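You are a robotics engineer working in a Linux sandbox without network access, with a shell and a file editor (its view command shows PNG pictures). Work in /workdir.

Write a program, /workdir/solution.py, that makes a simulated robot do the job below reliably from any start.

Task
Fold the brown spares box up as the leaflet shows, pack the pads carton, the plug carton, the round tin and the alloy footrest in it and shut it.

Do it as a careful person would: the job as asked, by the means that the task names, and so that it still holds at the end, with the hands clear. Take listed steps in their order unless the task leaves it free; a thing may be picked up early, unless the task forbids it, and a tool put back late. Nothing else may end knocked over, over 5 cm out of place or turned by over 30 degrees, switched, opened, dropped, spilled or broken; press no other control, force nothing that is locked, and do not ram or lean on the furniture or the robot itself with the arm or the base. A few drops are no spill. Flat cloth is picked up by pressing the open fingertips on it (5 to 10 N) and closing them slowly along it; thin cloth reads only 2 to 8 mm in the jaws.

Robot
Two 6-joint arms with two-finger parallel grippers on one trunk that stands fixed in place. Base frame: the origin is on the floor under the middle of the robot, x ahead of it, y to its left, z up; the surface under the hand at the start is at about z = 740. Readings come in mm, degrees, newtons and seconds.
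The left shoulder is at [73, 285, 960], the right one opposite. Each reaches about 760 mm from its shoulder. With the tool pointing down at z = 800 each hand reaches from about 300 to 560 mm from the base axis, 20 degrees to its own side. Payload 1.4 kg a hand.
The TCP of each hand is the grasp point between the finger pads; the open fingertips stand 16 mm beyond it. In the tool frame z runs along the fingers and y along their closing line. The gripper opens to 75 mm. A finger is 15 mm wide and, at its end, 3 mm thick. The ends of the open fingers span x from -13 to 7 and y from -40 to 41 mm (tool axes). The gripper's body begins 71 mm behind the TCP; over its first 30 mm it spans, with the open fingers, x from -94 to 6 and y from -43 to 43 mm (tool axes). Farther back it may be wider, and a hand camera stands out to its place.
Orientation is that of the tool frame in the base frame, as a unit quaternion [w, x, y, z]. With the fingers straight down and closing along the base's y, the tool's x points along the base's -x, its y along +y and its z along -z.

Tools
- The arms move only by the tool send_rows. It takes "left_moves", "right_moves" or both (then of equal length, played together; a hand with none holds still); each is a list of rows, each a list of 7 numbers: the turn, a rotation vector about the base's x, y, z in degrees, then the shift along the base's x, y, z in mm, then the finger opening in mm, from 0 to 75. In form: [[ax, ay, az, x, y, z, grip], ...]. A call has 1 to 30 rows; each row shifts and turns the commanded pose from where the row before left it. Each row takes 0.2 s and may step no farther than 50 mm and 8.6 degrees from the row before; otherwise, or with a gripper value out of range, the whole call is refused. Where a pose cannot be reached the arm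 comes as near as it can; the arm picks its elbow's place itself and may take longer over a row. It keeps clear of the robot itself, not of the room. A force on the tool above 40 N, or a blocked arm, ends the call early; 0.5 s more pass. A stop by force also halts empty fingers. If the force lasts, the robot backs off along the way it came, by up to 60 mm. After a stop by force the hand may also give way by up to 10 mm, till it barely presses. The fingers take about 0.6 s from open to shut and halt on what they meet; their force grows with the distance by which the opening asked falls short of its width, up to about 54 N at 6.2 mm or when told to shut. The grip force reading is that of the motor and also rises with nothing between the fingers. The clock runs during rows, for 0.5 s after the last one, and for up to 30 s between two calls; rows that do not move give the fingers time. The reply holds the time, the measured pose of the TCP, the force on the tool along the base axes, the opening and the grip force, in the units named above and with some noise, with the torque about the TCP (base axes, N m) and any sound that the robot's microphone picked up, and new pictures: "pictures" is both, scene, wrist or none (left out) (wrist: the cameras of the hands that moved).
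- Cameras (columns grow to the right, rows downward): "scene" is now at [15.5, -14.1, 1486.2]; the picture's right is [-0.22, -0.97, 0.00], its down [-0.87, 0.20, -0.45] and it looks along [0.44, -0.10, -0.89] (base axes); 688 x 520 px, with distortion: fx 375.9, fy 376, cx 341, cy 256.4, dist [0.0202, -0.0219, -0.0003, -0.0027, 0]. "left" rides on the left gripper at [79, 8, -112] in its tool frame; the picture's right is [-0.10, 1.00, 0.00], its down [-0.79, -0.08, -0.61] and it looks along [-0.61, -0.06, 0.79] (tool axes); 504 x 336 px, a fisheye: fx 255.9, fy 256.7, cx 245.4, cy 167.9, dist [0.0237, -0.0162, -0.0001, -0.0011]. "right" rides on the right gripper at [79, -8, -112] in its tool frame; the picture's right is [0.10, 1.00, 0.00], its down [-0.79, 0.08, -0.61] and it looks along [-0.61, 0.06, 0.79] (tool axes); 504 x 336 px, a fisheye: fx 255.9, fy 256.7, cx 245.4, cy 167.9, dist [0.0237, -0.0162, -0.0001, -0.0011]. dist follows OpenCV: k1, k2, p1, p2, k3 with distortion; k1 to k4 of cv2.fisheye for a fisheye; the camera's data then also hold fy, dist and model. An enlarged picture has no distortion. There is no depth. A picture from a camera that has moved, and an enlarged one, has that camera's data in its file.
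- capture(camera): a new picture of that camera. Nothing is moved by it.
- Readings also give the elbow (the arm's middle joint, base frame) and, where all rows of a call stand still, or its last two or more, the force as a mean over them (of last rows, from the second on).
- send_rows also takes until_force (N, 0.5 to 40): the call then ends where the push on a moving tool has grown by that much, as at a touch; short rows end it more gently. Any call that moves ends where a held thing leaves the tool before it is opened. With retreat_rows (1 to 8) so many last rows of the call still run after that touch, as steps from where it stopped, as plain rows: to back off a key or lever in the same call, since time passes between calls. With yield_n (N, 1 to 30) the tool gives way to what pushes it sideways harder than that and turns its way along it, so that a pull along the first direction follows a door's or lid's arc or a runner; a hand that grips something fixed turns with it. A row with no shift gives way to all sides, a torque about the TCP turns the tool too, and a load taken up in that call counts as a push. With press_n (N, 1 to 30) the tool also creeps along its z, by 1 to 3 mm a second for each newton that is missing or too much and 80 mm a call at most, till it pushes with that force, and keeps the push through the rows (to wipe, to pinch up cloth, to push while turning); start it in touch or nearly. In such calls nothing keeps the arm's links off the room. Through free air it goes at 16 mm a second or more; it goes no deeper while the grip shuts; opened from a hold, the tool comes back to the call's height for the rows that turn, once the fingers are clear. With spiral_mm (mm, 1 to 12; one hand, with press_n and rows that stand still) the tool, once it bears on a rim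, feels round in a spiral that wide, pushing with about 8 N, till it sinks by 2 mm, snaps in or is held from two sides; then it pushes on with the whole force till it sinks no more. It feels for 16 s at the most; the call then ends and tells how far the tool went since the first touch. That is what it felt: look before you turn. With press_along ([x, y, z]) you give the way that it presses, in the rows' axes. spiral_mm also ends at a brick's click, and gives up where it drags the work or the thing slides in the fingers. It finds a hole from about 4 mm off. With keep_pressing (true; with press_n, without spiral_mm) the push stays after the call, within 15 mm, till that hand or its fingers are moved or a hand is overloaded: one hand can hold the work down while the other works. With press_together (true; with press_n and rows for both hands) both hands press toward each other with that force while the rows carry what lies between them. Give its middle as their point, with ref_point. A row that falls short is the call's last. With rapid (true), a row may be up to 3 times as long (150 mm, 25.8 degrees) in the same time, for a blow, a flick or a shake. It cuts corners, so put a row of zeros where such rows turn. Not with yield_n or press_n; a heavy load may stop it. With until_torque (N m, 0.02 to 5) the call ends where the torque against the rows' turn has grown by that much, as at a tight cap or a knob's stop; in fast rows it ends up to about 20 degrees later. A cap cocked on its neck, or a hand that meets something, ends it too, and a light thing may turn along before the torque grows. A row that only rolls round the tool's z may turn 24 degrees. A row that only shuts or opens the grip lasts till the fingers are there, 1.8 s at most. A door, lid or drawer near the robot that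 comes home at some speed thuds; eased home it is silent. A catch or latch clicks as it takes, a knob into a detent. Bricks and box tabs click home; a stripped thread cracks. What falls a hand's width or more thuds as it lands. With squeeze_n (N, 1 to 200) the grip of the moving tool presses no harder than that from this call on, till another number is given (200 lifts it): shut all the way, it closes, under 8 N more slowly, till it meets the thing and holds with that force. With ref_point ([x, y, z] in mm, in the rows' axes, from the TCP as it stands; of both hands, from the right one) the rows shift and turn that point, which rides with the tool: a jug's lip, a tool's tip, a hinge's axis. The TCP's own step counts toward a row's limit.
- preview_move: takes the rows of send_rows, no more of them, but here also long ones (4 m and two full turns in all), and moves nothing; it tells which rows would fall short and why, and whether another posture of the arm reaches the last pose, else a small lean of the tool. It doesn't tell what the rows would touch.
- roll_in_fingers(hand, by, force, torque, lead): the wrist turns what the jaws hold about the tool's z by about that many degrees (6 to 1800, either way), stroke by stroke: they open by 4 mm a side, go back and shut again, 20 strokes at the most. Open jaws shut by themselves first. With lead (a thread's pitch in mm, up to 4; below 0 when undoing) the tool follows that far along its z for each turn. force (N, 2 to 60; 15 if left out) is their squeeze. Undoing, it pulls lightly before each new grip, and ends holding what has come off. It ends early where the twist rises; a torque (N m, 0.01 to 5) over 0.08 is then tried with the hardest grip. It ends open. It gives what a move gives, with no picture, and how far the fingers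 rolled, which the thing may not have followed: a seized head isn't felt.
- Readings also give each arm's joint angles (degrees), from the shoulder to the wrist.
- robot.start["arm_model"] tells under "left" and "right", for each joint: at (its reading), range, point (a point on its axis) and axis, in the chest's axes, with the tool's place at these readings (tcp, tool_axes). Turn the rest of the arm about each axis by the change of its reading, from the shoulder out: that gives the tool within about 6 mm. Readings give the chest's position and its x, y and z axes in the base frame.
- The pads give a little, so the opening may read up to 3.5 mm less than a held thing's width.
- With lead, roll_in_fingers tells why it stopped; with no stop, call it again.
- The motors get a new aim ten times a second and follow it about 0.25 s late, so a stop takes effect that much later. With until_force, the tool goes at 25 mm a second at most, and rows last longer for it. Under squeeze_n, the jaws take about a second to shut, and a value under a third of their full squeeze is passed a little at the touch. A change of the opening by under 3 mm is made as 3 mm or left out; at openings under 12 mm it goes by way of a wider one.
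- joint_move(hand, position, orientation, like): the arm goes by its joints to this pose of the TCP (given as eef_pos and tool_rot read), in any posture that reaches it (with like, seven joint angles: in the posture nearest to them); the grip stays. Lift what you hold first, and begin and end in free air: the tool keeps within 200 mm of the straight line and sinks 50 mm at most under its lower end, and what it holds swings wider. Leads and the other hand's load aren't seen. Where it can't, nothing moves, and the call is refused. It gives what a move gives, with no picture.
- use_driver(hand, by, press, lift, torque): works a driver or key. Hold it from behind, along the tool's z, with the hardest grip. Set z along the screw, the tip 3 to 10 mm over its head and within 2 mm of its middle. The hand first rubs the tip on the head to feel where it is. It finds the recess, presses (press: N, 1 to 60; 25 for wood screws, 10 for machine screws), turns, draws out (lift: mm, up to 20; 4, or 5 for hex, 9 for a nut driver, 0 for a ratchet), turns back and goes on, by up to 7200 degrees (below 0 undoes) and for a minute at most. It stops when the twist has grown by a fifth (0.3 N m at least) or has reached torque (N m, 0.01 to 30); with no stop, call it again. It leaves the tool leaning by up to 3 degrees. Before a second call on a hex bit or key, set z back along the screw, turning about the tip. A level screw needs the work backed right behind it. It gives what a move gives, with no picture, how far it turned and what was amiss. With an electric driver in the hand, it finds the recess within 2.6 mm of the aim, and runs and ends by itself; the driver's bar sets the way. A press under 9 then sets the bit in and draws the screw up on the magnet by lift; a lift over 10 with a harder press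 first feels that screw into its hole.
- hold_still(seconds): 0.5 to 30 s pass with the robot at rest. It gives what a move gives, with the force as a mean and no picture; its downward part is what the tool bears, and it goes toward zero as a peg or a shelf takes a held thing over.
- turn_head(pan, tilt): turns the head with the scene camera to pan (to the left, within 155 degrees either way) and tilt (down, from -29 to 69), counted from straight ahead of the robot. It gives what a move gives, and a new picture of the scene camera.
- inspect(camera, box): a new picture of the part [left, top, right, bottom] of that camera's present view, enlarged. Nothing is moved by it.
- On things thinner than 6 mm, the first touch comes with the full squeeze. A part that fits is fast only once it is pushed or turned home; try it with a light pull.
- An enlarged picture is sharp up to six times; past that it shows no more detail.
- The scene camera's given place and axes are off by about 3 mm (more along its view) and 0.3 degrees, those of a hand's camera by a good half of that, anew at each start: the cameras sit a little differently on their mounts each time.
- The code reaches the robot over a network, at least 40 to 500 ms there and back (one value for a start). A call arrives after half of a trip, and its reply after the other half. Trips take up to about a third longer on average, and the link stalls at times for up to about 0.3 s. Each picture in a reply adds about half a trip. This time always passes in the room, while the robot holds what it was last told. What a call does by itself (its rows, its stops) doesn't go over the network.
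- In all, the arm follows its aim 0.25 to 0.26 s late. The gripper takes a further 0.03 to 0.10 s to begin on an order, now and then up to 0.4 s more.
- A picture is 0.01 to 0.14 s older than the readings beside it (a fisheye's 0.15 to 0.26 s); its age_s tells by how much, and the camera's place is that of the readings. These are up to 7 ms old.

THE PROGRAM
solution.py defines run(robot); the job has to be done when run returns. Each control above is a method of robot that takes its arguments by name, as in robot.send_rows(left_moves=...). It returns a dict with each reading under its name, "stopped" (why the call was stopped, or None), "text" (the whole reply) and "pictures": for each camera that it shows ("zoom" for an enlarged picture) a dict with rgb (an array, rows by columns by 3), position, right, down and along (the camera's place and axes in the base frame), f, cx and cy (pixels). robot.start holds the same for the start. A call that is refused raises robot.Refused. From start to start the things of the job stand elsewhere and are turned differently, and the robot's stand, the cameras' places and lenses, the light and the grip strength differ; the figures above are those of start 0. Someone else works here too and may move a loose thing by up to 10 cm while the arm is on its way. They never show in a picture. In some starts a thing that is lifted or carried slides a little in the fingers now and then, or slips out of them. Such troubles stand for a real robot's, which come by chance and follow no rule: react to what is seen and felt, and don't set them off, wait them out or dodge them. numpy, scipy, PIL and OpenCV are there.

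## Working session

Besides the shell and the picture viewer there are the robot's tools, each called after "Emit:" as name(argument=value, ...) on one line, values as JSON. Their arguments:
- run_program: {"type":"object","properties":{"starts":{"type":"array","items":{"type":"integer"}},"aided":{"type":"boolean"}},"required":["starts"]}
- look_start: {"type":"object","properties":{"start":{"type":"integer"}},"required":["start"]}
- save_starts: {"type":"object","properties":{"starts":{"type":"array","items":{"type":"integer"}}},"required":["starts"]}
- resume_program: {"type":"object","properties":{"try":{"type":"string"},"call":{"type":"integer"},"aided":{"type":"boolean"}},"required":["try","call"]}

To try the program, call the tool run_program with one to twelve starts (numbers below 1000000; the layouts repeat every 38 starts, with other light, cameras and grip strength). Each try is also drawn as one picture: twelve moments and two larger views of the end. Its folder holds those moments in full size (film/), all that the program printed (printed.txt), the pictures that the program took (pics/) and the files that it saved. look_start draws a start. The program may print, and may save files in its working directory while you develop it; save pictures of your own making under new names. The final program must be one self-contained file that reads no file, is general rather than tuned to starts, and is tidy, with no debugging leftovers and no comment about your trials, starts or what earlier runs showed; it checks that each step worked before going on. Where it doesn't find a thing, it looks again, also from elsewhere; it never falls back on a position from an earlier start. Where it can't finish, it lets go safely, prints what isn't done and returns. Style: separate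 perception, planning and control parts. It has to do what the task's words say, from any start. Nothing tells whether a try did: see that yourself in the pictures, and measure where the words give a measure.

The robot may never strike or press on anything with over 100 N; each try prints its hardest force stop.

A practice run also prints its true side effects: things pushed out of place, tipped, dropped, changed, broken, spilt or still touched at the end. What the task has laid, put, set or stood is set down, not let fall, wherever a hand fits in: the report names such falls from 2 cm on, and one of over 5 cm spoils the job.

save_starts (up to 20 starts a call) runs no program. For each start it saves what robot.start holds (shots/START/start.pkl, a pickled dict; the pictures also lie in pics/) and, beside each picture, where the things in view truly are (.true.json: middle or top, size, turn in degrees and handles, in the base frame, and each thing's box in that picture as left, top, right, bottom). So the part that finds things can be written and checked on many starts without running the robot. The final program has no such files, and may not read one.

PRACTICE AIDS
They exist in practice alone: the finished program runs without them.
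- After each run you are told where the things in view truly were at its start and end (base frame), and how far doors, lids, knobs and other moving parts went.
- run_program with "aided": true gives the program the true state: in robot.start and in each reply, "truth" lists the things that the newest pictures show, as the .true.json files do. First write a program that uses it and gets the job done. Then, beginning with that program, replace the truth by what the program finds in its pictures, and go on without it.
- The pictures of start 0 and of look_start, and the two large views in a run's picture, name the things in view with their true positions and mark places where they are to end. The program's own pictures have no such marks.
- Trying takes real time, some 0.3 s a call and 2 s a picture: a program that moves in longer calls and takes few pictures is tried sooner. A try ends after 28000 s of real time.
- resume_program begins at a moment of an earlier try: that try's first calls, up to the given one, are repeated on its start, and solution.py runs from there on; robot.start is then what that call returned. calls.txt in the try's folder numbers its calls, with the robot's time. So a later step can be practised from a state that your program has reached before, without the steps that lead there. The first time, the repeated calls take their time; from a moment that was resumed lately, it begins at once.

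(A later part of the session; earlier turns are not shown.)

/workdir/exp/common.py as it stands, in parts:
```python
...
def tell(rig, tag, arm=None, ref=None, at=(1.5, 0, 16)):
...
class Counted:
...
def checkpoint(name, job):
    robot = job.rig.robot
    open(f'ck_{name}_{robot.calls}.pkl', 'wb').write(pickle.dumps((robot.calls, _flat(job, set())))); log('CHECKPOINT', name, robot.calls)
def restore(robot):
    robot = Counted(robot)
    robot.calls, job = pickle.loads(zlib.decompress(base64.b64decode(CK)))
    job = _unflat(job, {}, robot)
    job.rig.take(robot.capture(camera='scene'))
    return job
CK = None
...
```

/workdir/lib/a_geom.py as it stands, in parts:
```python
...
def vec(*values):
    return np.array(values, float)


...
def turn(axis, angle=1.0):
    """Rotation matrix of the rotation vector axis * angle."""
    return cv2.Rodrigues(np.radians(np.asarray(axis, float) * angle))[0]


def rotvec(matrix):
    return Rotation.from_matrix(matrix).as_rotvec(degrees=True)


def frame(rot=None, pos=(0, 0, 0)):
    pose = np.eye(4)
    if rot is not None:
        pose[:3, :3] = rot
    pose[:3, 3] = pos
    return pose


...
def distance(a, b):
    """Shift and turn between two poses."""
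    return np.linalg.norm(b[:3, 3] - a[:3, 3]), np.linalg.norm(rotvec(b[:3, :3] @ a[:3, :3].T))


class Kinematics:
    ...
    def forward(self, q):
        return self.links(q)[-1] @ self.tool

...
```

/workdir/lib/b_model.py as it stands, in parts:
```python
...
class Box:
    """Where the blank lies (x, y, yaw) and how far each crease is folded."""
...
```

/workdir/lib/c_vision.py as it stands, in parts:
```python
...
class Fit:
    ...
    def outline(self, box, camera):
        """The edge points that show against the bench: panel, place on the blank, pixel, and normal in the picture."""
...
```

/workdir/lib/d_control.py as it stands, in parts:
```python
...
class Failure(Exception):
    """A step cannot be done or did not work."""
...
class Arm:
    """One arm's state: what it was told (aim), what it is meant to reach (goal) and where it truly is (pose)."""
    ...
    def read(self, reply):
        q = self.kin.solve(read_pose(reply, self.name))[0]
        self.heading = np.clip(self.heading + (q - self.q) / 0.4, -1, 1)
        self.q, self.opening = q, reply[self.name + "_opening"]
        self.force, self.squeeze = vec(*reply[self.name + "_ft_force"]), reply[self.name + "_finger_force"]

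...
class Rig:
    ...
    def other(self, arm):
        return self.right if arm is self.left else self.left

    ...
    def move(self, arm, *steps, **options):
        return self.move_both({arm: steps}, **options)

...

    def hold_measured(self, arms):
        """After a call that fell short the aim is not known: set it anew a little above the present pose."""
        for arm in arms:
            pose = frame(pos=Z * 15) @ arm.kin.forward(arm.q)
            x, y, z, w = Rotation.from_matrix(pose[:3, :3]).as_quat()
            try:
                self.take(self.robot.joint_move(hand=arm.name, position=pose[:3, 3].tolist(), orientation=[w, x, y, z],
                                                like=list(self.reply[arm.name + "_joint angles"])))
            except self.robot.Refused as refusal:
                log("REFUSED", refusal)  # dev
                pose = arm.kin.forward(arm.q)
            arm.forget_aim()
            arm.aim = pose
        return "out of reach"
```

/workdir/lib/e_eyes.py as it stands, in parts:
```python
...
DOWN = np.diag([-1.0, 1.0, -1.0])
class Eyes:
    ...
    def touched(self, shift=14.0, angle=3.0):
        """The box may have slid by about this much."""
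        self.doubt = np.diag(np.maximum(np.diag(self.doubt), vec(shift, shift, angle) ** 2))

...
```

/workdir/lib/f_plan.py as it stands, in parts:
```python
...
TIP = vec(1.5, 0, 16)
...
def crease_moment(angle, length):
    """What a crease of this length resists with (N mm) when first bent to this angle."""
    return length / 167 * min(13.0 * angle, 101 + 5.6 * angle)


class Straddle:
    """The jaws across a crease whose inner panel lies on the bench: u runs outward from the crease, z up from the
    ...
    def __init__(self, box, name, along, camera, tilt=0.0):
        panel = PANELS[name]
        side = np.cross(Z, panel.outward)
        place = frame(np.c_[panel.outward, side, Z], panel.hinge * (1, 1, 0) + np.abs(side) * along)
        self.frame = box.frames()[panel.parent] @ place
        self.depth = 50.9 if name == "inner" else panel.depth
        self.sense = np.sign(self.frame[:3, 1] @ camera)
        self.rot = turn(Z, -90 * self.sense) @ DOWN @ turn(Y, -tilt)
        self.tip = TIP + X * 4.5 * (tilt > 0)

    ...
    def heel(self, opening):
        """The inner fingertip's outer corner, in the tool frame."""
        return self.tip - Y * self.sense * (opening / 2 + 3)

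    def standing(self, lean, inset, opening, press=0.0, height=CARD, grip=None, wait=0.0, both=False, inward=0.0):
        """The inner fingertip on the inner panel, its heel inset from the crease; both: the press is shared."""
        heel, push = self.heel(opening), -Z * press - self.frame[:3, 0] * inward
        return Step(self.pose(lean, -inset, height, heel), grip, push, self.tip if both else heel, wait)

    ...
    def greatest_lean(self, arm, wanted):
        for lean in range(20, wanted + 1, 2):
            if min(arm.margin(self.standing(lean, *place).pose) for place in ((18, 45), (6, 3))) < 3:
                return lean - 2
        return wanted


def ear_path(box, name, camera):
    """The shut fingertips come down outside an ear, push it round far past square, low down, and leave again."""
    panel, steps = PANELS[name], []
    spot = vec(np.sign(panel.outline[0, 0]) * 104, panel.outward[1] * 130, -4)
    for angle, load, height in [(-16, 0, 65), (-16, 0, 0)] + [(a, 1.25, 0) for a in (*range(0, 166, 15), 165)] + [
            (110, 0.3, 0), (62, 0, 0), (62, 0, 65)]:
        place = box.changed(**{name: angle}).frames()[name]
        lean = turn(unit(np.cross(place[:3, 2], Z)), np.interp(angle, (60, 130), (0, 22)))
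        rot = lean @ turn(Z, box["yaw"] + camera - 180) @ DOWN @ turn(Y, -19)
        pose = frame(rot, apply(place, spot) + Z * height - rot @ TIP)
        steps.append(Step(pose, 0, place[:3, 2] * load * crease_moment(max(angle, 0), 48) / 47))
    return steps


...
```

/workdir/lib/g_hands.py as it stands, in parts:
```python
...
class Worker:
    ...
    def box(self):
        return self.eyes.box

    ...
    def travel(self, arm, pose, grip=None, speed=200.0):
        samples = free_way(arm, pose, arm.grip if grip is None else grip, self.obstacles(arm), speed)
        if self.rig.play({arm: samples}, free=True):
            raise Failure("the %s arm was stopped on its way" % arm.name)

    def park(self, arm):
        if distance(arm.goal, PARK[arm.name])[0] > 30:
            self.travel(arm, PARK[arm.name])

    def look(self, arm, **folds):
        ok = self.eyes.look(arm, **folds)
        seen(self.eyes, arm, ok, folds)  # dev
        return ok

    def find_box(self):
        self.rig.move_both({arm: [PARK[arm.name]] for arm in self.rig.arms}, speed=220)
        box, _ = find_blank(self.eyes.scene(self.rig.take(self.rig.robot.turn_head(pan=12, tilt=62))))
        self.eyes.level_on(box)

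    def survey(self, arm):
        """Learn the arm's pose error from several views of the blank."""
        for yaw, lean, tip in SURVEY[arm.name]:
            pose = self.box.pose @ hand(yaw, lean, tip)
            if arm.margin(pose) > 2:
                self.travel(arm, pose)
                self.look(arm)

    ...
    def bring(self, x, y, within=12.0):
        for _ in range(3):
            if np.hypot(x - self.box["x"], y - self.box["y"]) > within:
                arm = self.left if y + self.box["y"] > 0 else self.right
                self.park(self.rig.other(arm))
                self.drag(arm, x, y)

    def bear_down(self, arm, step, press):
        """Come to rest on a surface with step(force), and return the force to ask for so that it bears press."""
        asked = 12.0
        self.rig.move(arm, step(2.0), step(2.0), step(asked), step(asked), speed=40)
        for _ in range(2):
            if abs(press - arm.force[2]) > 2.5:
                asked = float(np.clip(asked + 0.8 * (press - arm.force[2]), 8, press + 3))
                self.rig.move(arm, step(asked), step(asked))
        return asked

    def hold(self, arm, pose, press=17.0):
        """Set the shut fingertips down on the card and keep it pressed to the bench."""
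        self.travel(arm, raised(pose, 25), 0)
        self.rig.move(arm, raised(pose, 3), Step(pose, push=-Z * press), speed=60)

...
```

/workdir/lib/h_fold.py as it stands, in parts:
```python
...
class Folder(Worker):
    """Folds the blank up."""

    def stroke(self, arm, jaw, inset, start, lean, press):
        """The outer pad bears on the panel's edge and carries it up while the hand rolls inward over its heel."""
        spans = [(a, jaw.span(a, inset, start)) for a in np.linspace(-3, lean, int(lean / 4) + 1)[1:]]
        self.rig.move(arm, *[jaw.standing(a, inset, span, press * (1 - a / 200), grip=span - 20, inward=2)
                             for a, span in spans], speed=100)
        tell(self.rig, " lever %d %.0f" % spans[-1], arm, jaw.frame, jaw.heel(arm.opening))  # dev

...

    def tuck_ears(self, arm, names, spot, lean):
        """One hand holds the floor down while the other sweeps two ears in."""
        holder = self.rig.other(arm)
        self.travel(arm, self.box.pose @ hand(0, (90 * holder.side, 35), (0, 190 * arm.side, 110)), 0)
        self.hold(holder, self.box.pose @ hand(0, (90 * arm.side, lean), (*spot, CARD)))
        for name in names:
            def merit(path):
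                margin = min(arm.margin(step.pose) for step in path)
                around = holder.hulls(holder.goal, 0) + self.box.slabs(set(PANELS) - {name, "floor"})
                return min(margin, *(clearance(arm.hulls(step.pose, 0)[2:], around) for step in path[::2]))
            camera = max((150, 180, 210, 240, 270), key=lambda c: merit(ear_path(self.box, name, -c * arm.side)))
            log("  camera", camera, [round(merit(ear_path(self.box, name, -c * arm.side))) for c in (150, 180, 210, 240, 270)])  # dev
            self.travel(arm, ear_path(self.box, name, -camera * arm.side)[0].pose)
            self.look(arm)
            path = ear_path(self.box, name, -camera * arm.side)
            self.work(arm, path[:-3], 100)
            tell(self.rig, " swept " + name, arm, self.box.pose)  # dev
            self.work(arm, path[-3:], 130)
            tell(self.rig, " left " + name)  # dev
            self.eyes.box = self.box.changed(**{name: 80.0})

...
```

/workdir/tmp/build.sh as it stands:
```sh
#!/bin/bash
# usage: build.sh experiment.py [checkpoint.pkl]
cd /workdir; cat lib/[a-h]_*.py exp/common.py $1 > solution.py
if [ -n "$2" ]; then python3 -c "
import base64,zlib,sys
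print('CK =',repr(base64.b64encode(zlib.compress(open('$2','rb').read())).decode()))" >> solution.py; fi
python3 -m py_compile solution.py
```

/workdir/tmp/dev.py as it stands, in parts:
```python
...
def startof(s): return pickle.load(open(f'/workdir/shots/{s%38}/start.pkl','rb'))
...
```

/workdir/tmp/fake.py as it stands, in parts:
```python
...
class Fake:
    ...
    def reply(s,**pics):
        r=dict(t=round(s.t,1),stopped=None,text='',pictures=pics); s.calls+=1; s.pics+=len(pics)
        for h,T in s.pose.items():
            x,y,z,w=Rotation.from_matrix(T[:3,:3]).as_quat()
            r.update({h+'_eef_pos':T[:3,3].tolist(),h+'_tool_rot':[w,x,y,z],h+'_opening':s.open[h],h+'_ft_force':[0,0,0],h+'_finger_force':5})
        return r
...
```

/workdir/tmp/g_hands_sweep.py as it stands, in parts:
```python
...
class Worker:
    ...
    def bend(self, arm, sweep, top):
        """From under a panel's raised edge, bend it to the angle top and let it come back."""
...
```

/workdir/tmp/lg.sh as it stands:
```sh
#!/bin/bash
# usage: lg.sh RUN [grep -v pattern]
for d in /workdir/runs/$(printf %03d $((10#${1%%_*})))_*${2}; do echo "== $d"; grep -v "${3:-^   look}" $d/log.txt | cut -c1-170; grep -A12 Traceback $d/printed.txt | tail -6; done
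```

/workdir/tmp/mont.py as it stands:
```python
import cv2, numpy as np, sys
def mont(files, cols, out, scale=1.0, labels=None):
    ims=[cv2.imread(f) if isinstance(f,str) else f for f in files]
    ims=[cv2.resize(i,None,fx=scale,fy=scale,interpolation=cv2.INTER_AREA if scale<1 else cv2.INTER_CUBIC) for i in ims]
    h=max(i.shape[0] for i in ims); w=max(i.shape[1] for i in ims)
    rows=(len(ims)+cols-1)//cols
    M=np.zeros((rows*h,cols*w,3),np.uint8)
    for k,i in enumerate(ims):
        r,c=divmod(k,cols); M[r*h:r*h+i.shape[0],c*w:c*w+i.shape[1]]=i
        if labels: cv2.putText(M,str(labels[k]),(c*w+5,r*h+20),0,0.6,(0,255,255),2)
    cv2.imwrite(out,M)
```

```bash
cd /workdir && cat > exp/e12.py <<'EOF'
def pstroke(job, arm, jaw, start, lean, press, squeeze, inward, ff=6):
    rig = job.rig
    wide = 75.0; inset = wide - jaw.depth - 5
    rig.move(arm, jaw.standing(-3, inset, wide, height=60, grip=wide), jaw.standing(-3, inset, wide, height=10), speed=110)
    span = jaw.span(0, inset, start)
    opt = dict(press_n=press, press_along=[0, 0, -1])
    rig.move(arm, jaw.standing(-3, inset, wide, ff, wait=0.6, both=True), jaw.standing(-3, inset, wide, ff, wait=1.2, both=True), speed=40, **opt)
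    tell(rig, ' pressed', arm, jaw.frame, jaw.heel(arm.opening)); open('t1.txt', 'w').write(rig.reply['text'])
    rig.move(arm, jaw.standing(-3, inset, span, ff, grip=span - 25, wait=0.4, both=True), jaw.standing(-3, inset, span, ff, wait=1.0, both=True), squeeze_n=squeeze, **opt)
    tell(rig, ' shut', arm, jaw.frame, jaw.heel(arm.opening))
    for part in np.linspace(-3, lean, 10)[1:].reshape(3, 3):
        rig.move(arm, *[jaw.standing(a, inset, jaw.span(a, inset, start), ff, inward=inward) for a in part], speed=70, **opt)
        tell(rig, ' lean %d' % part[-1], arm, jaw.frame, jaw.heel(arm.opening))
    open('t2.txt', 'w').write(rig.reply['text'])
    r = rig.robot.preview_move(left_moves=[[0, 0, 0, 0, 0, 1, 75]]); open('t3.txt', 'w').write(r['text'] + str(list(r)))
    rig.move(arm, jaw.standing(lean, inset, wide, ff, grip=75, wait=0.8), squeeze_n=200)
    tell(rig, ' opened', arm, jaw.frame, jaw.heel(arm.opening))
    rig.hold_measured([arm])
    rig.move(arm, jaw.standing(0, inset + 4, wide, height=45), jaw.standing(0, 25, 75, height=75, grip=75), speed=130, free=True)
    tell(rig, 'done')
def run(robot):
    job = restore(robot) if CK else Folder(Counted(robot))
    L, R = job.left, job.right
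    def stage(n): 
        if getattr(job, 'stage', 0) < n: job.stage = n; return True
    if stage(2):
        job.bring(400, 110)
        job.travel(L, Straddle(job.box, 'near', 30, Y, 20).standing(0, 25, 75, height=75).pose, 75); job.look(L)
        checkpoint('near', job)
    pstroke(job, L, Straddle(job.box, 'near', 30, Y, 20), 0, 33, 20, 14, 4)
    job.eyes.touched(); job.look(L, near=(0, 90))
EOF
tmp/build.sh exp/e12.py runs/035_start23/ck_placed_26.pkl
```

```text
(no output)
```

Emit:
resume_program(try="035_start23", call=26, aided=true)

```text
start 23: the program ran to its end; ended at 101 s after 20 calls; force stops 0; side effects: none; picture: runs/036_start23/film.png
truly, at the start (base frame, mm): brown spares box middle [452.0, 61.0, 741.0], turned -5.0 degrees; pads carton middle [259.0, -254.0, 750.0], turned 86.0 degrees; brown spares box inside top [452.0, 62.0, 743.0], turned -5.0 degrees; plug carton middle [587.0, -304.0, 750.0], turned -89.0 degrees; round tin middle [416.0, -264.0, 750.0], turned -146.0 degrees; alloy footrest middle [343.0, -297.0, 750.0], turned -91.0 degrees; brown spares box left front ear middle [325.0, -42.0, 741.0], turned to -0.0 degrees (shut 90.0, open 0.0); brown spares box left side middle [334.0, 70.0, 741.0], turned to 0.0 degrees (shut 90.0, open 0.0); brown spares box front wall middle [443.0, -52.0, 741.0], turned to -0.0 degrees (shut 90.0, open 0.0); brown spares box wall top middle [440.0, -82.0, 741.0], turned to -0.0 degrees (shut 90.0, open 0.0); brown spares box left back ear middle [344.0, 182.0, 741.0], turned to 0.0 degrees (shut 90.0, open 0.0); brown spares box inner wall middle [438.0, -111.0, 741.0], turned to -0.0 degrees (shut 90.0, open 0.0); brown spares box back wall middle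 [461.0, 173.0, 741.0], turned to -0.0 degrees (shut 90.0, open 0.0); brown spares box right front ear middle [560.0, -61.0, 741.0], turned to -0.0 degrees (shut 90.0, open 0.0); brown spares box right side middle [570.0, 51.0, 741.0], turned to 0.0 degrees (shut 90.0, open 0.0); brown spares box left lid wing middle [363.0, 293.0, 741.0], turned to 0.0 degrees (shut 90.0, open 0.0)
truly, at the end (base frame, mm): brown spares box middle [408.0, 111.0, 741.0], turned -6.0 degrees; pads carton middle [259.0, -254.0, 750.0], turned 86.0 degrees; brown spares box inside top [408.0, 113.0, 743.0], turned -6.0 degrees; plug carton middle [587.0, -304.0, 750.0], turned -89.0 degrees; round tin middle [416.0, -264.0, 750.0], turned -146.0 degrees; alloy footrest middle [343.0, -297.0, 750.0], turned -91.0 degrees; brown spares box left side middle [291.0, 124.0, 746.0], turned to 9.0 degrees (shut 90.0, open 0.0); brown spares box left back ear middle [303.0, 236.0, 746.0], turned to 0.3 degrees (shut 90.0, open 0.0); brown spares box back wall middle [420.0, 223.0, 742.0], turned to 0.1 degrees (shut 90.0, open 0.0); brown spares box left front ear middle [279.0, 12.0, 746.0], turned to 0.1 degrees (shut 90.0, open 0.0); brown spares box front wall middle [396.0, -2.0, 742.0], turned to 0.2 degrees (shut 90.0, open 0.0); brown spares box left lid wing middle [326.0, 346.0, 742.0], turned to 0.1 degrees (shut 90.0, open 0.0); brown spares box wall top middle [392.0, -31.0, 742.0], turned to 0.0 degrees (shut 90.0, open 0.0); brown spares box lid middle [432.0, 331.0, 742.0], turned to -0.1 degrees (shut 90.0, open 0.0); brown spares box right side middle [525.0, 98.0, 742.0], turned to 0.3 degrees (shut 90.0, open 0.0); brown spares box inner wall middle [389.0, -61.0, 742.0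], turned to 0.0 degrees (shut 90.0, open 0.0)
truly, parts that move: brown spares box left front ear turns from 90 (shut) to 0 (open) degrees: -0 at the start, -0 to 0.2 on the way, 0.1 at the end; brown spares box left side turns from 90 (shut) to 0 (open) degrees: 0 at the start, 0 to 15.3 on the way, 9 at the end; brown spares box front wall turns from 90 (shut) to 0 (open) degrees: -0 at the start, -0 to 0.3 on the way, 0.2 at the end; brown spares box wall top turns from 90 (shut) to 0 (open) degrees: -0 at the start, -0 to -0 on the way, 0 at the end; brown spares box left back ear turns from 90 (shut) to 0 (open) degrees: 0 at the start, 0 to 0.3 on the way, 0.3 at the end; brown spares box inner wall turns from 90 (shut) to 0 (open) degrees: -0 at the start, -0 to -0 on the way, 0 at the end; brown spares box back wall turns from 90 (shut) to 0 (open) degrees: -0 at the start, -0 to 0.2 on the way, 0.1 at the end; brown spares box right front ear turns from 90 (shut) to 0 (open) degrees: -0 at the start, -0 to -0 on the way, 0 at the end
```

```bash
cd /workdir; tmp/lg.sh 36 "" "drag"; cd runs/036*; for f in t1.txt t2.txt t3.txt; do echo "-- $f"; grep -v "^left_\|^right_\|^chest\|^head\|^t:" $f | cut -c1-400; done
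```

```text
== /workdir/runs/036_start23
   look l True n 136 sup 1.00 miss [-0. -0. -0.  0. -0. -1.] box 402 110 -6.3 
   look l True n 176 sup 0.99 miss [-1. -1. -0. -0. -0. -0.] box 402 110 -6.2 
CHECKPOINT near 35
[85.2] pressed l g 75.0 gF 0 tip [-17 -2  5] off [ 0 -2 2] rot [1 1 1] F [ 2 2 22] lag 23/3 |   
[87.8] shut l g 60.9 gF 14 tip [-13 -2  4] off [ 1 -2 2] rot [1 1 1] F [-7 2 17] lag 15/2 | (405 111 741 -6 0)  
[89.7] lean 9 l g 60.5 gF 10 tip [-14 -2  4] off [-0 -2 0] rot [1 1 0] F [-9 3 21] lag 18/4 | near=15  
[91.9] lean 21 l g 45.1 gF 0 tip [-7 -2 3] off [ 1 -1 -3] rot [1 2 0] F [-4 1 16] lag 22/6 | (408 111 741 -6 0) near=9  
[93.7] lean 33 l g 41.4 gF 0 tip [-7 -1 2] off [ 1 -1 -7] rot [1 2 1] F [-4 0 16] lag 23/8 |   
[96.2] opened l g 74.1 gF 0 tip [-5 -1 1] off [11 -1 -2] rot [1 4 2] F [ 6 0 18] lag 13/6 |   
[100.5] done |   
   look l True n 180 sup 0.99 miss [-0. -0. -0.  0.  0. -0.] box 402 110 -6.1 near 9(9)
-- t1.txt
left joints allow a turn about the tool's z of: [50.0, -200.0]
-- t2.txt
left joints allow a turn about the tool's z of: [40.0, -200.0]
-- t3.txt
every row is in reach['stopped', 'text', 'every row is in reach', 'truth', 'pictures']
```

```bash
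cd /workdir && python3 - <<'EOF'
s=open('exp/e12.py').read()
s=s.replace("wide = 75.0; inset = wide - jaw.depth - 5","wide = 66.0; inset = INSET")
s=s.replace("np.linspace(-3, lean, 10)[1:].reshape(3, 3)","np.linspace(-3, lean, 13)[1:].reshape(4, 3)")
s=s.replace("0, 33, 20, 14, 4)","0, 42, 22, 18, 2)")
s=s.replace("; open('t1.txt', 'w').write(rig.reply['text'])","")
s+="INSET = 0.0\n"
open('exp/e12.py','w').write(s)
EOF
tmp/build.sh exp/e12.py runs/036_start23/ck_near_35.pkl
```

```text
(no output)
```

Emit:
resume_program(try="036_start23", call=35, aided=true)

```text
start 23: the program ran to its end; ended at 104 s after 13 calls; force stops 0; side effects: none; picture: runs/037_start23/film.png
truly, at the start (base frame, mm): brown spares box middle [452.0, 61.0, 741.0], turned -5.0 degrees; pads carton middle [259.0, -254.0, 750.0], turned 86.0 degrees; brown spares box inside top [452.0, 62.0, 743.0], turned -5.0 degrees; plug carton middle [587.0, -304.0, 750.0], turned -89.0 degrees; round tin middle [416.0, -264.0, 750.0], turned -146.0 degrees; alloy footrest middle [343.0, -297.0, 750.0], turned -91.0 degrees; brown spares box left front ear middle [325.0, -42.0, 741.0], turned to -0.0 degrees (shut 90.0, open 0.0); brown spares box left side middle [334.0, 70.0, 741.0], turned to 0.0 degrees (shut 90.0, open 0.0); brown spares box front wall middle [443.0, -52.0, 741.0], turned to -0.0 degrees (shut 90.0, open 0.0); brown spares box wall top middle [440.0, -82.0, 741.0], turned to -0.0 degrees (shut 90.0, open 0.0); brown spares box left back ear middle [344.0, 182.0, 741.0], turned to 0.0 degrees (shut 90.0, open 0.0); brown spares box inner wall middle [438.0, -111.0, 741.0], turned to -0.0 degrees (shut 90.0, open 0.0); brown spares box back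 wall middle [461.0, 173.0, 741.0], turned to -0.0 degrees (shut 90.0, open 0.0); brown spares box right front ear middle [560.0, -61.0, 741.0], turned to -0.0 degrees (shut 90.0, open 0.0); brown spares box right side middle [570.0, 51.0, 741.0], turned to 0.0 degrees (shut 90.0, open 0.0); brown spares box left lid wing middle [363.0, 293.0, 741.0], turned to 0.0 degrees (shut 90.0, open 0.0)
truly, at the end (base frame, mm): brown spares box middle [406.0, 111.0, 742.0], turned -6.0 degrees; pads carton middle [259.0, -254.0, 750.0], turned 86.0 degrees; brown spares box inside top [406.0, 113.0, 743.0], turned -6.0 degrees; plug carton middle [587.0, -304.0, 750.0], turned -89.0 degrees; round tin middle [416.0, -264.0, 750.0], turned -146.0 degrees; alloy footrest middle [343.0, -297.0, 750.0], turned -91.0 degrees; brown spares box left side middle [288.0, 124.0, 742.0], turned to 1.2 degrees (shut 90.0, open 0.0); brown spares box left back ear middle [301.0, 236.0, 742.0], turned to 0.8 degrees (shut 90.0, open 0.0); brown spares box back wall middle [418.0, 223.0, 742.0], turned to -0.0 degrees (shut 90.0, open 0.0); brown spares box left front ear middle [276.0, 12.0, 742.0], turned to 0.1 degrees (shut 90.0, open 0.0); brown spares box front wall middle [393.0, -2.0, 742.0], turned to 0.0 degrees (shut 90.0, open 0.0); brown spares box left lid wing middle [324.0, 346.0, 742.0], turned to 0.1 degrees (shut 90.0, open 0.0); brown spares box wall top middle [390.0, -31.0, 742.0], turned to 0.0 degrees (shut 90.0, open 0.0); brown spares box lid middle [431.0, 331.0, 741.0], turned to 0.0 degrees (shut 90.0, open 0.0); brown spares box right side middle [523.0, 98.0, 742.0], turned to 0.3 degrees (shut 90.0, open 0.0); brown spares box inner wall middle [386.0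, -61.0, 742.0], turned to 0.0 degrees (shut 90.0, open 0.0)
truly, parts that move: brown spares box left front ear turns from 90 (shut) to 0 (open) degrees: -0 at the start, -0 to 0.1 on the way, 0.1 at the end; brown spares box left side turns from 90 (shut) to 0 (open) degrees: 0 at the start, 0 to 1.3 on the way, 1.2 at the end; brown spares box front wall turns from 90 (shut) to 0 (open) degrees: -0 at the start, -0 to 0.1 on the way, 0 at the end; brown spares box wall top turns from 90 (shut) to 0 (open) degrees: -0 at the start, -0 to -0 on the way, 0 at the end; brown spares box left back ear turns from 90 (shut) to 0 (open) degrees: 0 at the start, 0 to 0.8 on the way, 0.8 at the end; brown spares box inner wall turns from 90 (shut) to 0 (open) degrees: -0 at the start, -0 to -0 on the way, 0 at the end; brown spares box back wall turns from 90 (shut) to 0 (open) degrees: -0 at the start, -0 to 0.1 on the way, -0 at the end; brown spares box right front ear turns from 90 (shut) to 0 (open) degrees: -0 at the start, -0 to -0 on the way, 0 at the end
```

```bash
cd /workdir; tmp/lg.sh 37 "" "drag"
```

```text
== /workdir/runs/037_start23
[86.0] pressed l g 65.9 gF 0 tip [ 3 -2 4] off [ 3 -2 2] rot [0 1 0] F [-1 4 23] lag 20/3 | (409 111 741 -6 0)  
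[88.6] shut l g 42.0 gF 14 tip [ 5 -2 4] off [ 1 -2 2] rot [1 0 0] F [-7 1 18] lag 13/2 | (406 111 741 -6 0)  
[90.9] lean 8 l g 25.6 gF 0 tip [ 7 -2 4] off [-5 -2 -1] rot [ 1 -0 1] F [-3 1 19] lag 6/1 |   
[92.8] lean 19 l g 25.4 gF 0 tip [ 6 -2 3] off [-5 -1 -4] rot [1 0 1] F [-4 1 20] lag 7/3 |   
[94.6] lean 30 l g 25.2 gF 0 tip [ 7 -1 2] off [-4 -1 -7] rot [1 1 1] F [-2 2 19] lag 10/4 |   
[96.4] lean 42 l g 25.2 gF 0 tip [ 6 -1 1] off [ -3 -1 -10] rot [1 2 2] F [-4 0 13] lag 11/6 |   
[98.8] opened l g 73.5 gF 0 tip [ 7 -1 -0] off [10 -1 -1] rot [1 4 2] F [10 1 18] lag 16/7 |   
[103.3] done |   
   look l True n 178 sup 0.99 miss [ 2. -0.  0.  0.  0.  0.] box 400 110 -6.3 near 2(0)
```

```bash
cd /workdir && cat > tmp/t2.py <<'EOF'
import sys; sys.path.insert(0,'tmp')
from dev import *
st=startof(23); L=Arm('left',st); R=Arm('right',st)
for arm,name,along in ((L,'near',30),(L,'near',-40),(R,'near',-40),(R,'near',30)):
  for cam in (Y,-Y):
    for tilt in (0,10,20):
        row=[]
        for (x,y,yaw) in ((390,110,0),(420,110,0),(390,30,0),(390,180,0),(400,110,15),(400,110,30),(400,60,-20)):
            row.append(Straddle(Box(x,y,yaw),name,along,cam,tilt).greatest_lean(arm,70))
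        print(arm.name,along,'camY' if cam[1]>0 else 'cam-Y',tilt,row)
EOF
python3 tmp/t2.py
```

```text
left 30 camY 0 [44, 38, 38, 46, 46, 52, 36]
left 30 camY 10 [46, 42, 44, 48, 52, 60, 38]
left 30 camY 20 [50, 44, 48, 50, 56, 68, 38]
left 30 cam-Y 0 [48, 42, 18, 48, 18, 18, 38]
left 30 cam-Y 10 [44, 38, 18, 46, 18, 18, 36]
left 30 cam-Y 20 [18, 18, 18, 44, 18, 18, 34]
left -40 camY 0 [38, 34, 30, 44, 40, 44, 34]
left -40 camY 10 [44, 38, 38, 46, 46, 54, 36]
left -40 camY 20 [48, 44, 46, 50, 54, 64, 38]
left -40 cam-Y 0 [18, 18, 18, 48, 18, 18, 36]
left -40 cam-Y 10 [18, 18, 18, 44, 18, 18, 34]
left -40 cam-Y 20 [18, 18, 18, 18, 18, 18, 30]
right -40 camY 0 [18, 18, 18, 18, 18, 22, 18]
right -40 camY 10 [18, 18, 18, 18, 18, 18, 18]
right -40 camY 20 [18, 18, 18, 18, 18, 18, 18]
right -40 cam-Y 0 [18, 18, 34, 18, 18, 18, 36]
right -40 cam-Y 10 [30, 22, 40, 18, 24, 20, 50]
right -40 cam-Y 20 [40, 32, 46, 24, 30, 22, 62]
right 30 camY 0 [18, 18, 18, 18, 18, 18, 18]
right 30 camY 10 [18, 18, 18, 18, 18, 18, 18]
right 30 camY 20 [18, 18, 18, 18, 18, 18, 18]
right 30 cam-Y 0 [18, 18, 22, 18, 18, 18, 18]
right 30 cam-Y 10 [18, 18, 32, 18, 18, 18, 20]
right 30 cam-Y 20 [24, 18, 42, 18, 20, 20, 46]
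```

```bash
cd /workdir && python3 - <<'EOF'
s=open('exp/e12.py').read()
s=s.replace("wide = 66.0","wide = 75.0").replace("INSET = 0.0","INSET = 14.0")
s=s.replace("pstroke(job, L, Straddle(job.box, 'near', 30, Y, 20), 0, 42, 22, 18, 2)","job.travel(L, Straddle(job.box, 'near', 30, Y, 0).standing(0, 25, 75, height=75).pose, 75); job.look(L)\n    pstroke(job, L, Straddle(job.box, 'near', 30, Y, 0), 0, 39, 22, 18, 2)")
s=s.replace("for a in part], speed=70, **opt)","for a in part], speed=70, squeeze_n=squeeze + part[0] / 30, **opt)")
open('exp/e12.py','w').write(s)
EOF
tmp/build.sh exp/e12.py runs/036_start23/ck_near_35.pkl
```

```text
(no output)
```

Emit:
resume_program(try="036_start23", call=35)

```text
start 23: the program ran to its end; ended at 107 s after 15 calls; force stops 0; side effects: none; picture: runs/038_start23/film.png
truly, at the start (base frame, mm): brown spares box middle [452.0, 61.0, 741.0], turned -5.0 degrees; pads carton middle [259.0, -254.0, 750.0], turned 86.0 degrees; brown spares box inside top [452.0, 62.0, 743.0], turned -5.0 degrees; plug carton middle [587.0, -304.0, 750.0], turned -89.0 degrees; round tin middle [416.0, -264.0, 750.0], turned -146.0 degrees; alloy footrest middle [343.0, -297.0, 750.0], turned -91.0 degrees; brown spares box left front ear middle [325.0, -42.0, 741.0], turned to -0.0 degrees (shut 90.0, open 0.0); brown spares box left side middle [334.0, 70.0, 741.0], turned to 0.0 degrees (shut 90.0, open 0.0); brown spares box front wall middle [443.0, -52.0, 741.0], turned to -0.0 degrees (shut 90.0, open 0.0); brown spares box wall top middle [440.0, -82.0, 741.0], turned to -0.0 degrees (shut 90.0, open 0.0); brown spares box left back ear middle [344.0, 182.0, 741.0], turned to 0.0 degrees (shut 90.0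, open 0.0); brown spares box inner wall middle [438.0, -111.0, 741.0], turned to -0.0 degrees (shut 90.0, open 0.0); brown spares box back wall middle [461.0, 173.0, 741.0], turned to -0.0 degrees (shut 90.0, open 0.0); brown spares box right front ear middle [560.0, -61.0, 741.0], turned to -0.0 degrees (shut 90.0, open 0.0); brown spares box right side middle [570.0, 51.0, 741.0], turned to 0.0 degrees (shut 90.0, open 0.0); brown spares box left lid wing middle [363.0, 293.0, 741.0], turned to 0.0 degrees (shut 90.0, open 0.0)
truly, at the end (base frame, mm): brown spares box middle [405.0, 112.0, 741.0], turned -7.0 degrees; pads carton middle [259.0, -254.0, 750.0], turned 86.0 degrees; brown spares box inside top [406.0, 113.0, 743.0], turned -7.0 degrees; plug carton middle [587.0, -304.0, 750.0], turned -89.0 degrees; round tin middle [416.0, -264.0, 750.0], turned -146.0 degrees; alloy footrest middle [343.0, -297.0, 750.0], turned -91.0 degrees; brown spares box left side middle [289.0, 125.0, 749.0], turned to 16.8 degrees (shut 90.0, open 0.0); brown spares box left back ear middle [302.0, 237.0, 749.0], turned to 0.3 degrees (shut 90.0, open 0.0); brown spares box back wall middle [418.0, 224.0, 742.0], turned to 0.1 degrees (shut 90.0, open 0.0); brown spares box left front ear middle [276.0, 13.0, 749.0], turned to 0.1 degrees (shut 90.0, open 0.0); brown spares box front wall middle [392.0, -1.0, 742.0], turned to 0.1 degrees (shut 90.0, open 0.0); brown spares box left lid wing middle [324.0, 347.0, 742.0], turned to 0.1 degrees (shut 90.0, open 0.0); brown spares box wall top middle [389.0, -31.0, 742.0], turned to 0.0 degrees (shut 90.0, open 0.0); brown spares box lid middle [431.0, 332.0, 742.0], turned to -0.2 degrees (shut 90.0, open 0.0); brown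 spares box right side middle [523.0, 98.0, 742.0], turned to 0.3 degrees (shut 90.0, open 0.0); brown spares box inner wall middle [386.0, -60.0, 742.0], turned to 0.0 degrees (shut 90.0, open 0.0)
truly, parts that move: brown spares box left front ear turns from 90 (shut) to 0 (open) degrees: -0 at the start, -0 to 0.1 on the way, 0.1 at the end; brown spares box left side turns from 90 (shut) to 0 (open) degrees: 0 at the start, 0 to 46 on the way, 16.8 at the end; brown spares box front wall turns from 90 (shut) to 0 (open) degrees: -0 at the start, -0 to 0.1 on the way, 0.1 at the end; brown spares box wall top turns from 90 (shut) to 0 (open) degrees: -0 at the start, -0 to -0 on the way, 0 at the end; brown spares box left back ear turns from 90 (shut) to 0 (open) degrees: 0 at the start, 0 to 0.3 on the way, 0.3 at the end; brown spares box inner wall turns from 90 (shut) to 0 (open) degrees: -0 at the start, -0 to -0 on the way, 0 at the end; brown spares box back wall turns from 90 (shut) to 0 (open) degrees: -0 at the start, -0 to 0.2 on the way, 0.1 at the end; brown spares box right front ear turns from 90 (shut) to 0 (open) degrees: -0 at the start, -0 to -0 on the way, -0 at the end
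```

```bash
cd /workdir; tmp/lg.sh 38 "" "drag"
```

```text
== /workdir/runs/038_start23
   look l True n 155 sup 1.00 miss [-0. -1. -1.  0.  0.  0.] box 402 110 -6.3 
[88.3] pressed l g 75.0 gF 0 tip [-12 -2  4] off [ 2 -2 1] rot [1 1 0] F [ 0 0 24] lag 18/2 |   
[91.0] shut l g 56.1 gF 16 tip [-7 -3 3] off [ 3 -3 1] rot [2 1 0] F [-7 -1 18] lag 10/2 |   
[93.3] lean 7 l g 55.6 gF 17 tip [-8 -2 3] off [ 2 -2 0] rot [ 2 0 -0] F [-9 -0 22] lag 12/3 |   
[95.7] lean 18 l g 48.3 gF 16 tip [-1 -2 3] off [ 6 -2 -2] rot [3 2 0] F [-7 -0 20] lag 17/4 |   
[97.4] lean 28 l g 48.3 gF 16 tip [-2 -2 3] off [ 6 -2 -3] rot [ 3 2 -0] F [-4 -2 19] lag 20/5 |   
[99.2] lean 39 l g 48.3 gF 15 tip [-2 -2 2] off [ 7 -2 -5] rot [ 2 3 -0] F [-3 0 18] lag 22/7 |   
[101.8] opened l g 73.7 gF 0 tip [-1 -2 1] off [12 -2 -2] rot [2 4 1] F [ 7 -4 18] lag 17/7 |   
[106.3] done |   
   look l True n 157 sup 1.00 miss [ 2. -3. -1.  0. -0.  0.] box 400 113 -6.3 near 14(0)
```

```bash
cd /workdir && python3 - <<'EOF'
p='lib/h_fold.py'; s=open(p).read()
a=s.index('    def stroke(self'); b=s.index('    def tuck_ears')
new='''    def stroke(self, arm, jaw, inset, start, lean):
        """The outer pad bears on the panel's edge and carries it up while the hand rolls inward over its heel."""
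        steps = []
        for angle in np.linspace(-3, lean, int(lean / 3.5) + 1)[1:]:
            heel = np.interp(angle, (5, 20), (inset, 3))
            span = jaw.span(angle, heel, start)
            steps.append(jaw.standing(angle, heel, span, 17 - angle / 10, grip=min(arm.grip, span - 15), inward=2))
        self.bear(arm, steps, 22 - lean / 12, speed=70)
        tell(self.rig, " lever %d %.0f" % (lean, span), arm, jaw.frame, jaw.heel(arm.opening))  # dev

    def pinch(self, arm, jaw, inset, lean):
        """Shut the jaws on the half raised panel and bend it far past upright."""
        path = zip(np.linspace(inset, 5, 5), np.linspace(arm.opening - 6, 0, 5))
        self.bear(arm, [jaw.standing(0, u, max(g, 3), 10, grip=g) for u, g in path] + [jaw.standing(0, 5, 3, 10, wait=0.6)],
                  10, squeeze_n=200)
        tell(self.rig, " pinch", arm, jaw.frame, jaw.heel(arm.opening))  # dev
        steps = [jaw.standing(a, 5, 3, 10 + a / 15) for a in np.linspace(0, lean, 8)]
        for step, angle in zip(steps, np.linspace(0, lean, 8)):
            step.push[3:] += jaw.axis * crease_moment(90 + angle, jaw.length) / 1000
        self.bear(arm, steps + steps[-1:] * 2, 14, speed=100)
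        tell(self.rig, " bent %d" % lean, arm, jaw.frame, jaw.heel(arm.opening))  # dev

    def lever(self, arm, jaw, start, lean):
        """Stand across the crease and work the panel further up. Returns whether the jaws got it by its faces."""
        wide = min(75.0, jaw.depth + 24)
        inset = min(13.0, wide - jaw.depth - 7)
        self.rig.move(arm, jaw.standing(-3, inset, wide, height=60, grip=wide), jaw.standing(-3, inset, wide, height=10), speed=110)
        press = 22 if start < 30 else 14
        self.bear(arm, [jaw.standing(-3, inset, wide, force, wait=0.6, both=True) for force in (3, press - 5, press - 5)], press, speed=40)
        half = inset + 0.42 * jaw.depth - 3
        span = max(half, jaw.span(0, inset, start))
        self.bear(arm, [jaw.standing(-3, inset, span, press - 5, grip=half, wait=0.8, both=True)] * 2, press, squeeze_n=18)
        tell(self.rig, " shut", arm, jaw.frame, jaw.heel(arm.opening))  # dev
        pinched = start > 15 and arm.opening < half + 9
        if pinched:
            self.pinch(arm, jaw, inset, lean)
        else:
            self.stroke(arm, jaw, inset, start, min(lean, 42) if start < 5 else lean)
        now, inset, wide = np.degrees(np.arcsin(jaw.frame[:3, 0] @ arm.goal[:3, 2])), 6, 40 if pinched else min(wide, 68)
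        self.rig.move(arm, jaw.standing(now, inset, wide, min(8.0, -arm.push[2]), grip=wide, wait=0.8), squeeze_n=200)
        self.rig.hold_measured([arm], 8)
        self.rig.move(arm, jaw.standing(min(now, 10 if pinched else 30), inset, wide, height=12),
                      jaw.standing(0, inset + 6, wide, height=50), jaw.standing(0, 25, 75, height=75, grip=75), speed=130, free=True)
        return pinched

    def crease(self, arm, name, along, camera, place, tilt=0.0, lean=58, enough=55):
        """Lever a flat panel up till it keeps the angle enough. tilt helps the wrist with the last bend."""
        for _ in range(10):
            self.bring(*place, 25)
            self.park(self.rig.other(arm))
            stance = name, along, camera, tilt * (self.box[name] > 30)
            above = Straddle(self.box, *stance).standing(0, 25, 75, height=75).pose
            if max(distance(arm.goal, above)[0] / 30, distance(arm.goal, above)[1] / 10) > 1:
                self.travel(arm, above, 75)
                self.look(arm)
            jaw = Straddle(self.box, *stance)
            start = self.box[name]
            pinched = self.lever(arm, jaw, start, jaw.greatest_lean(arm, lean if start > 30 else min(lean, 48)))
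            tell(self.rig, name)  # dev
            self.eyes.touched()
            self.look(arm, **{name: (0, 90)})
            if self.box[name] >= enough and (pinched or enough < 50):
                return
        raise Failure("the %s panel does not stay up" % name)

'''
s=s[:a]+new+s[b:]
open(p,'w').write(s)
p='lib/g_hands.py'; s=open(p).read()
a=s.index('    def bear_down'); b=s.index('    def hold(self')
s=s[:a]+'''    def bear(self, arm, steps, press, **options):
        """Follow the steps while the robot keeps the tool bearing down with press; its aim drifts by that."""
        return self.rig.move(arm, *steps, press_n=float(press), press_along=[0, 0, -1], **options)

'''+s[b:]
open(p,'w').write(s)
p='lib/d_control.py'; s=open(p).read()
s=s.replace("def hold_measured(self, arms):","def hold_measured(self, arms, rise=15.0):").replace("frame(pos=Z * 15) @ arm.kin.forward(arm.q)","frame(pos=Z * rise) @ arm.kin.forward(arm.q)")
open(p,'w').write(s)
p='lib/f_plan.py'; s=open(p).read()
s=s.replace("""        self.sense = np.sign""","""        self.axis, self.length = -self.frame[:3, 1], np.linalg.norm(panel.outline[0] - panel.outline[-1])
        self.sense = np.sign""")
s=s.replace("[(a, 1.25, 0) for a in (*range(0, 166, 15), 165)]","[(a, 1.0 - a / 400, 0) for a in (*range(0, 151, 15), 150)]")
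s=s.replace("(110, 0.3, 0), (62, 0, 0), (62, 0, 65)]","(105, 0.2, 0), (55, 0, 0), (55, 0, 65)]")
open(p,'w').write(s)
EOF
cat > exp/e13.py <<'EOF'
def place(job, x, y):
    job.find_box(); job.survey(job.left); job.bring(x, y); job.park(job.left); job.survey(job.right); job.park(job.right)
def probe(job):
    out = open('probe.txt', 'w')
    for arm, ys in ((job.left, (0, 110, 220)), (job.right, (-30, -130))):
        for y in ys:
            for cam, tilt in ((180, 19), (180, 0), (135 * arm.side, 19), (-135 * arm.side, 19), (90 * arm.side, 19), (90 * arm.side, 0), (-90 * arm.side, 19)):
                for z in (755, 800):
                    rot = turn(Z, cam - 180) @ DOWN @ turn(Y, -19 * (tilt > 0))
                    pose = frame(rot, vec(380, y, z) - rot @ TIP)
                    rows = [[*map(float, rotvec(rot @ arm.aim[:3, :3].T)), *map(float, pose[:3, 3] - arm.aim[:3, 3]), 0]] + [[0, 0, 0, -10, 0, 0, 0]] * 22
                    try:
                        r = job.rig.robot.preview_move(**{arm.name + '_moves': rows})
                        out.write('%s y %d cam %d tilt %d z %d: %s\n' % (arm.name, y, cam, tilt, z, r['text'][:400].replace('\n', ' ')))
                    except Exception as e:
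                        out.write('refused %s\n' % e)
def run(robot):
    job = restore(robot) if CK else Folder(Counted(robot))
    L, R = job.left, job.right
    def stage(n): 
        if getattr(job, 'stage', 0) < n: job.stage = n; return True
    if stage(1):
        place(job, 385, 105); checkpoint('placed', job)
        if abs(robot.start['left_eef_pos'][0] - 272.0) < 0.15: 
            job.rig.robot, keep = job.rig.robot._r, job.rig.robot
            return probe(job)
    if stage(2):
        job.crease(L, 'far', 35, Y, (372, 110)); job.crease(L, 'near', 30, Y, (395, 110), 20); checkpoint('sides', job)
    if stage(3):
        job.crease(R, 'inner', 0, -X, (395, 85), 0, 45, 16); checkpoint('inner', job)
EOF
tmp/build.sh exp/e13.py && python3 tmp/fake.py 23 2>&1 | tail -3
```

```text
  File "solution.py", line 1296, in __getattr__
    f = getattr(self._r, name)
AttributeError: 'Fake' object has no attribute 'joint_move'
```

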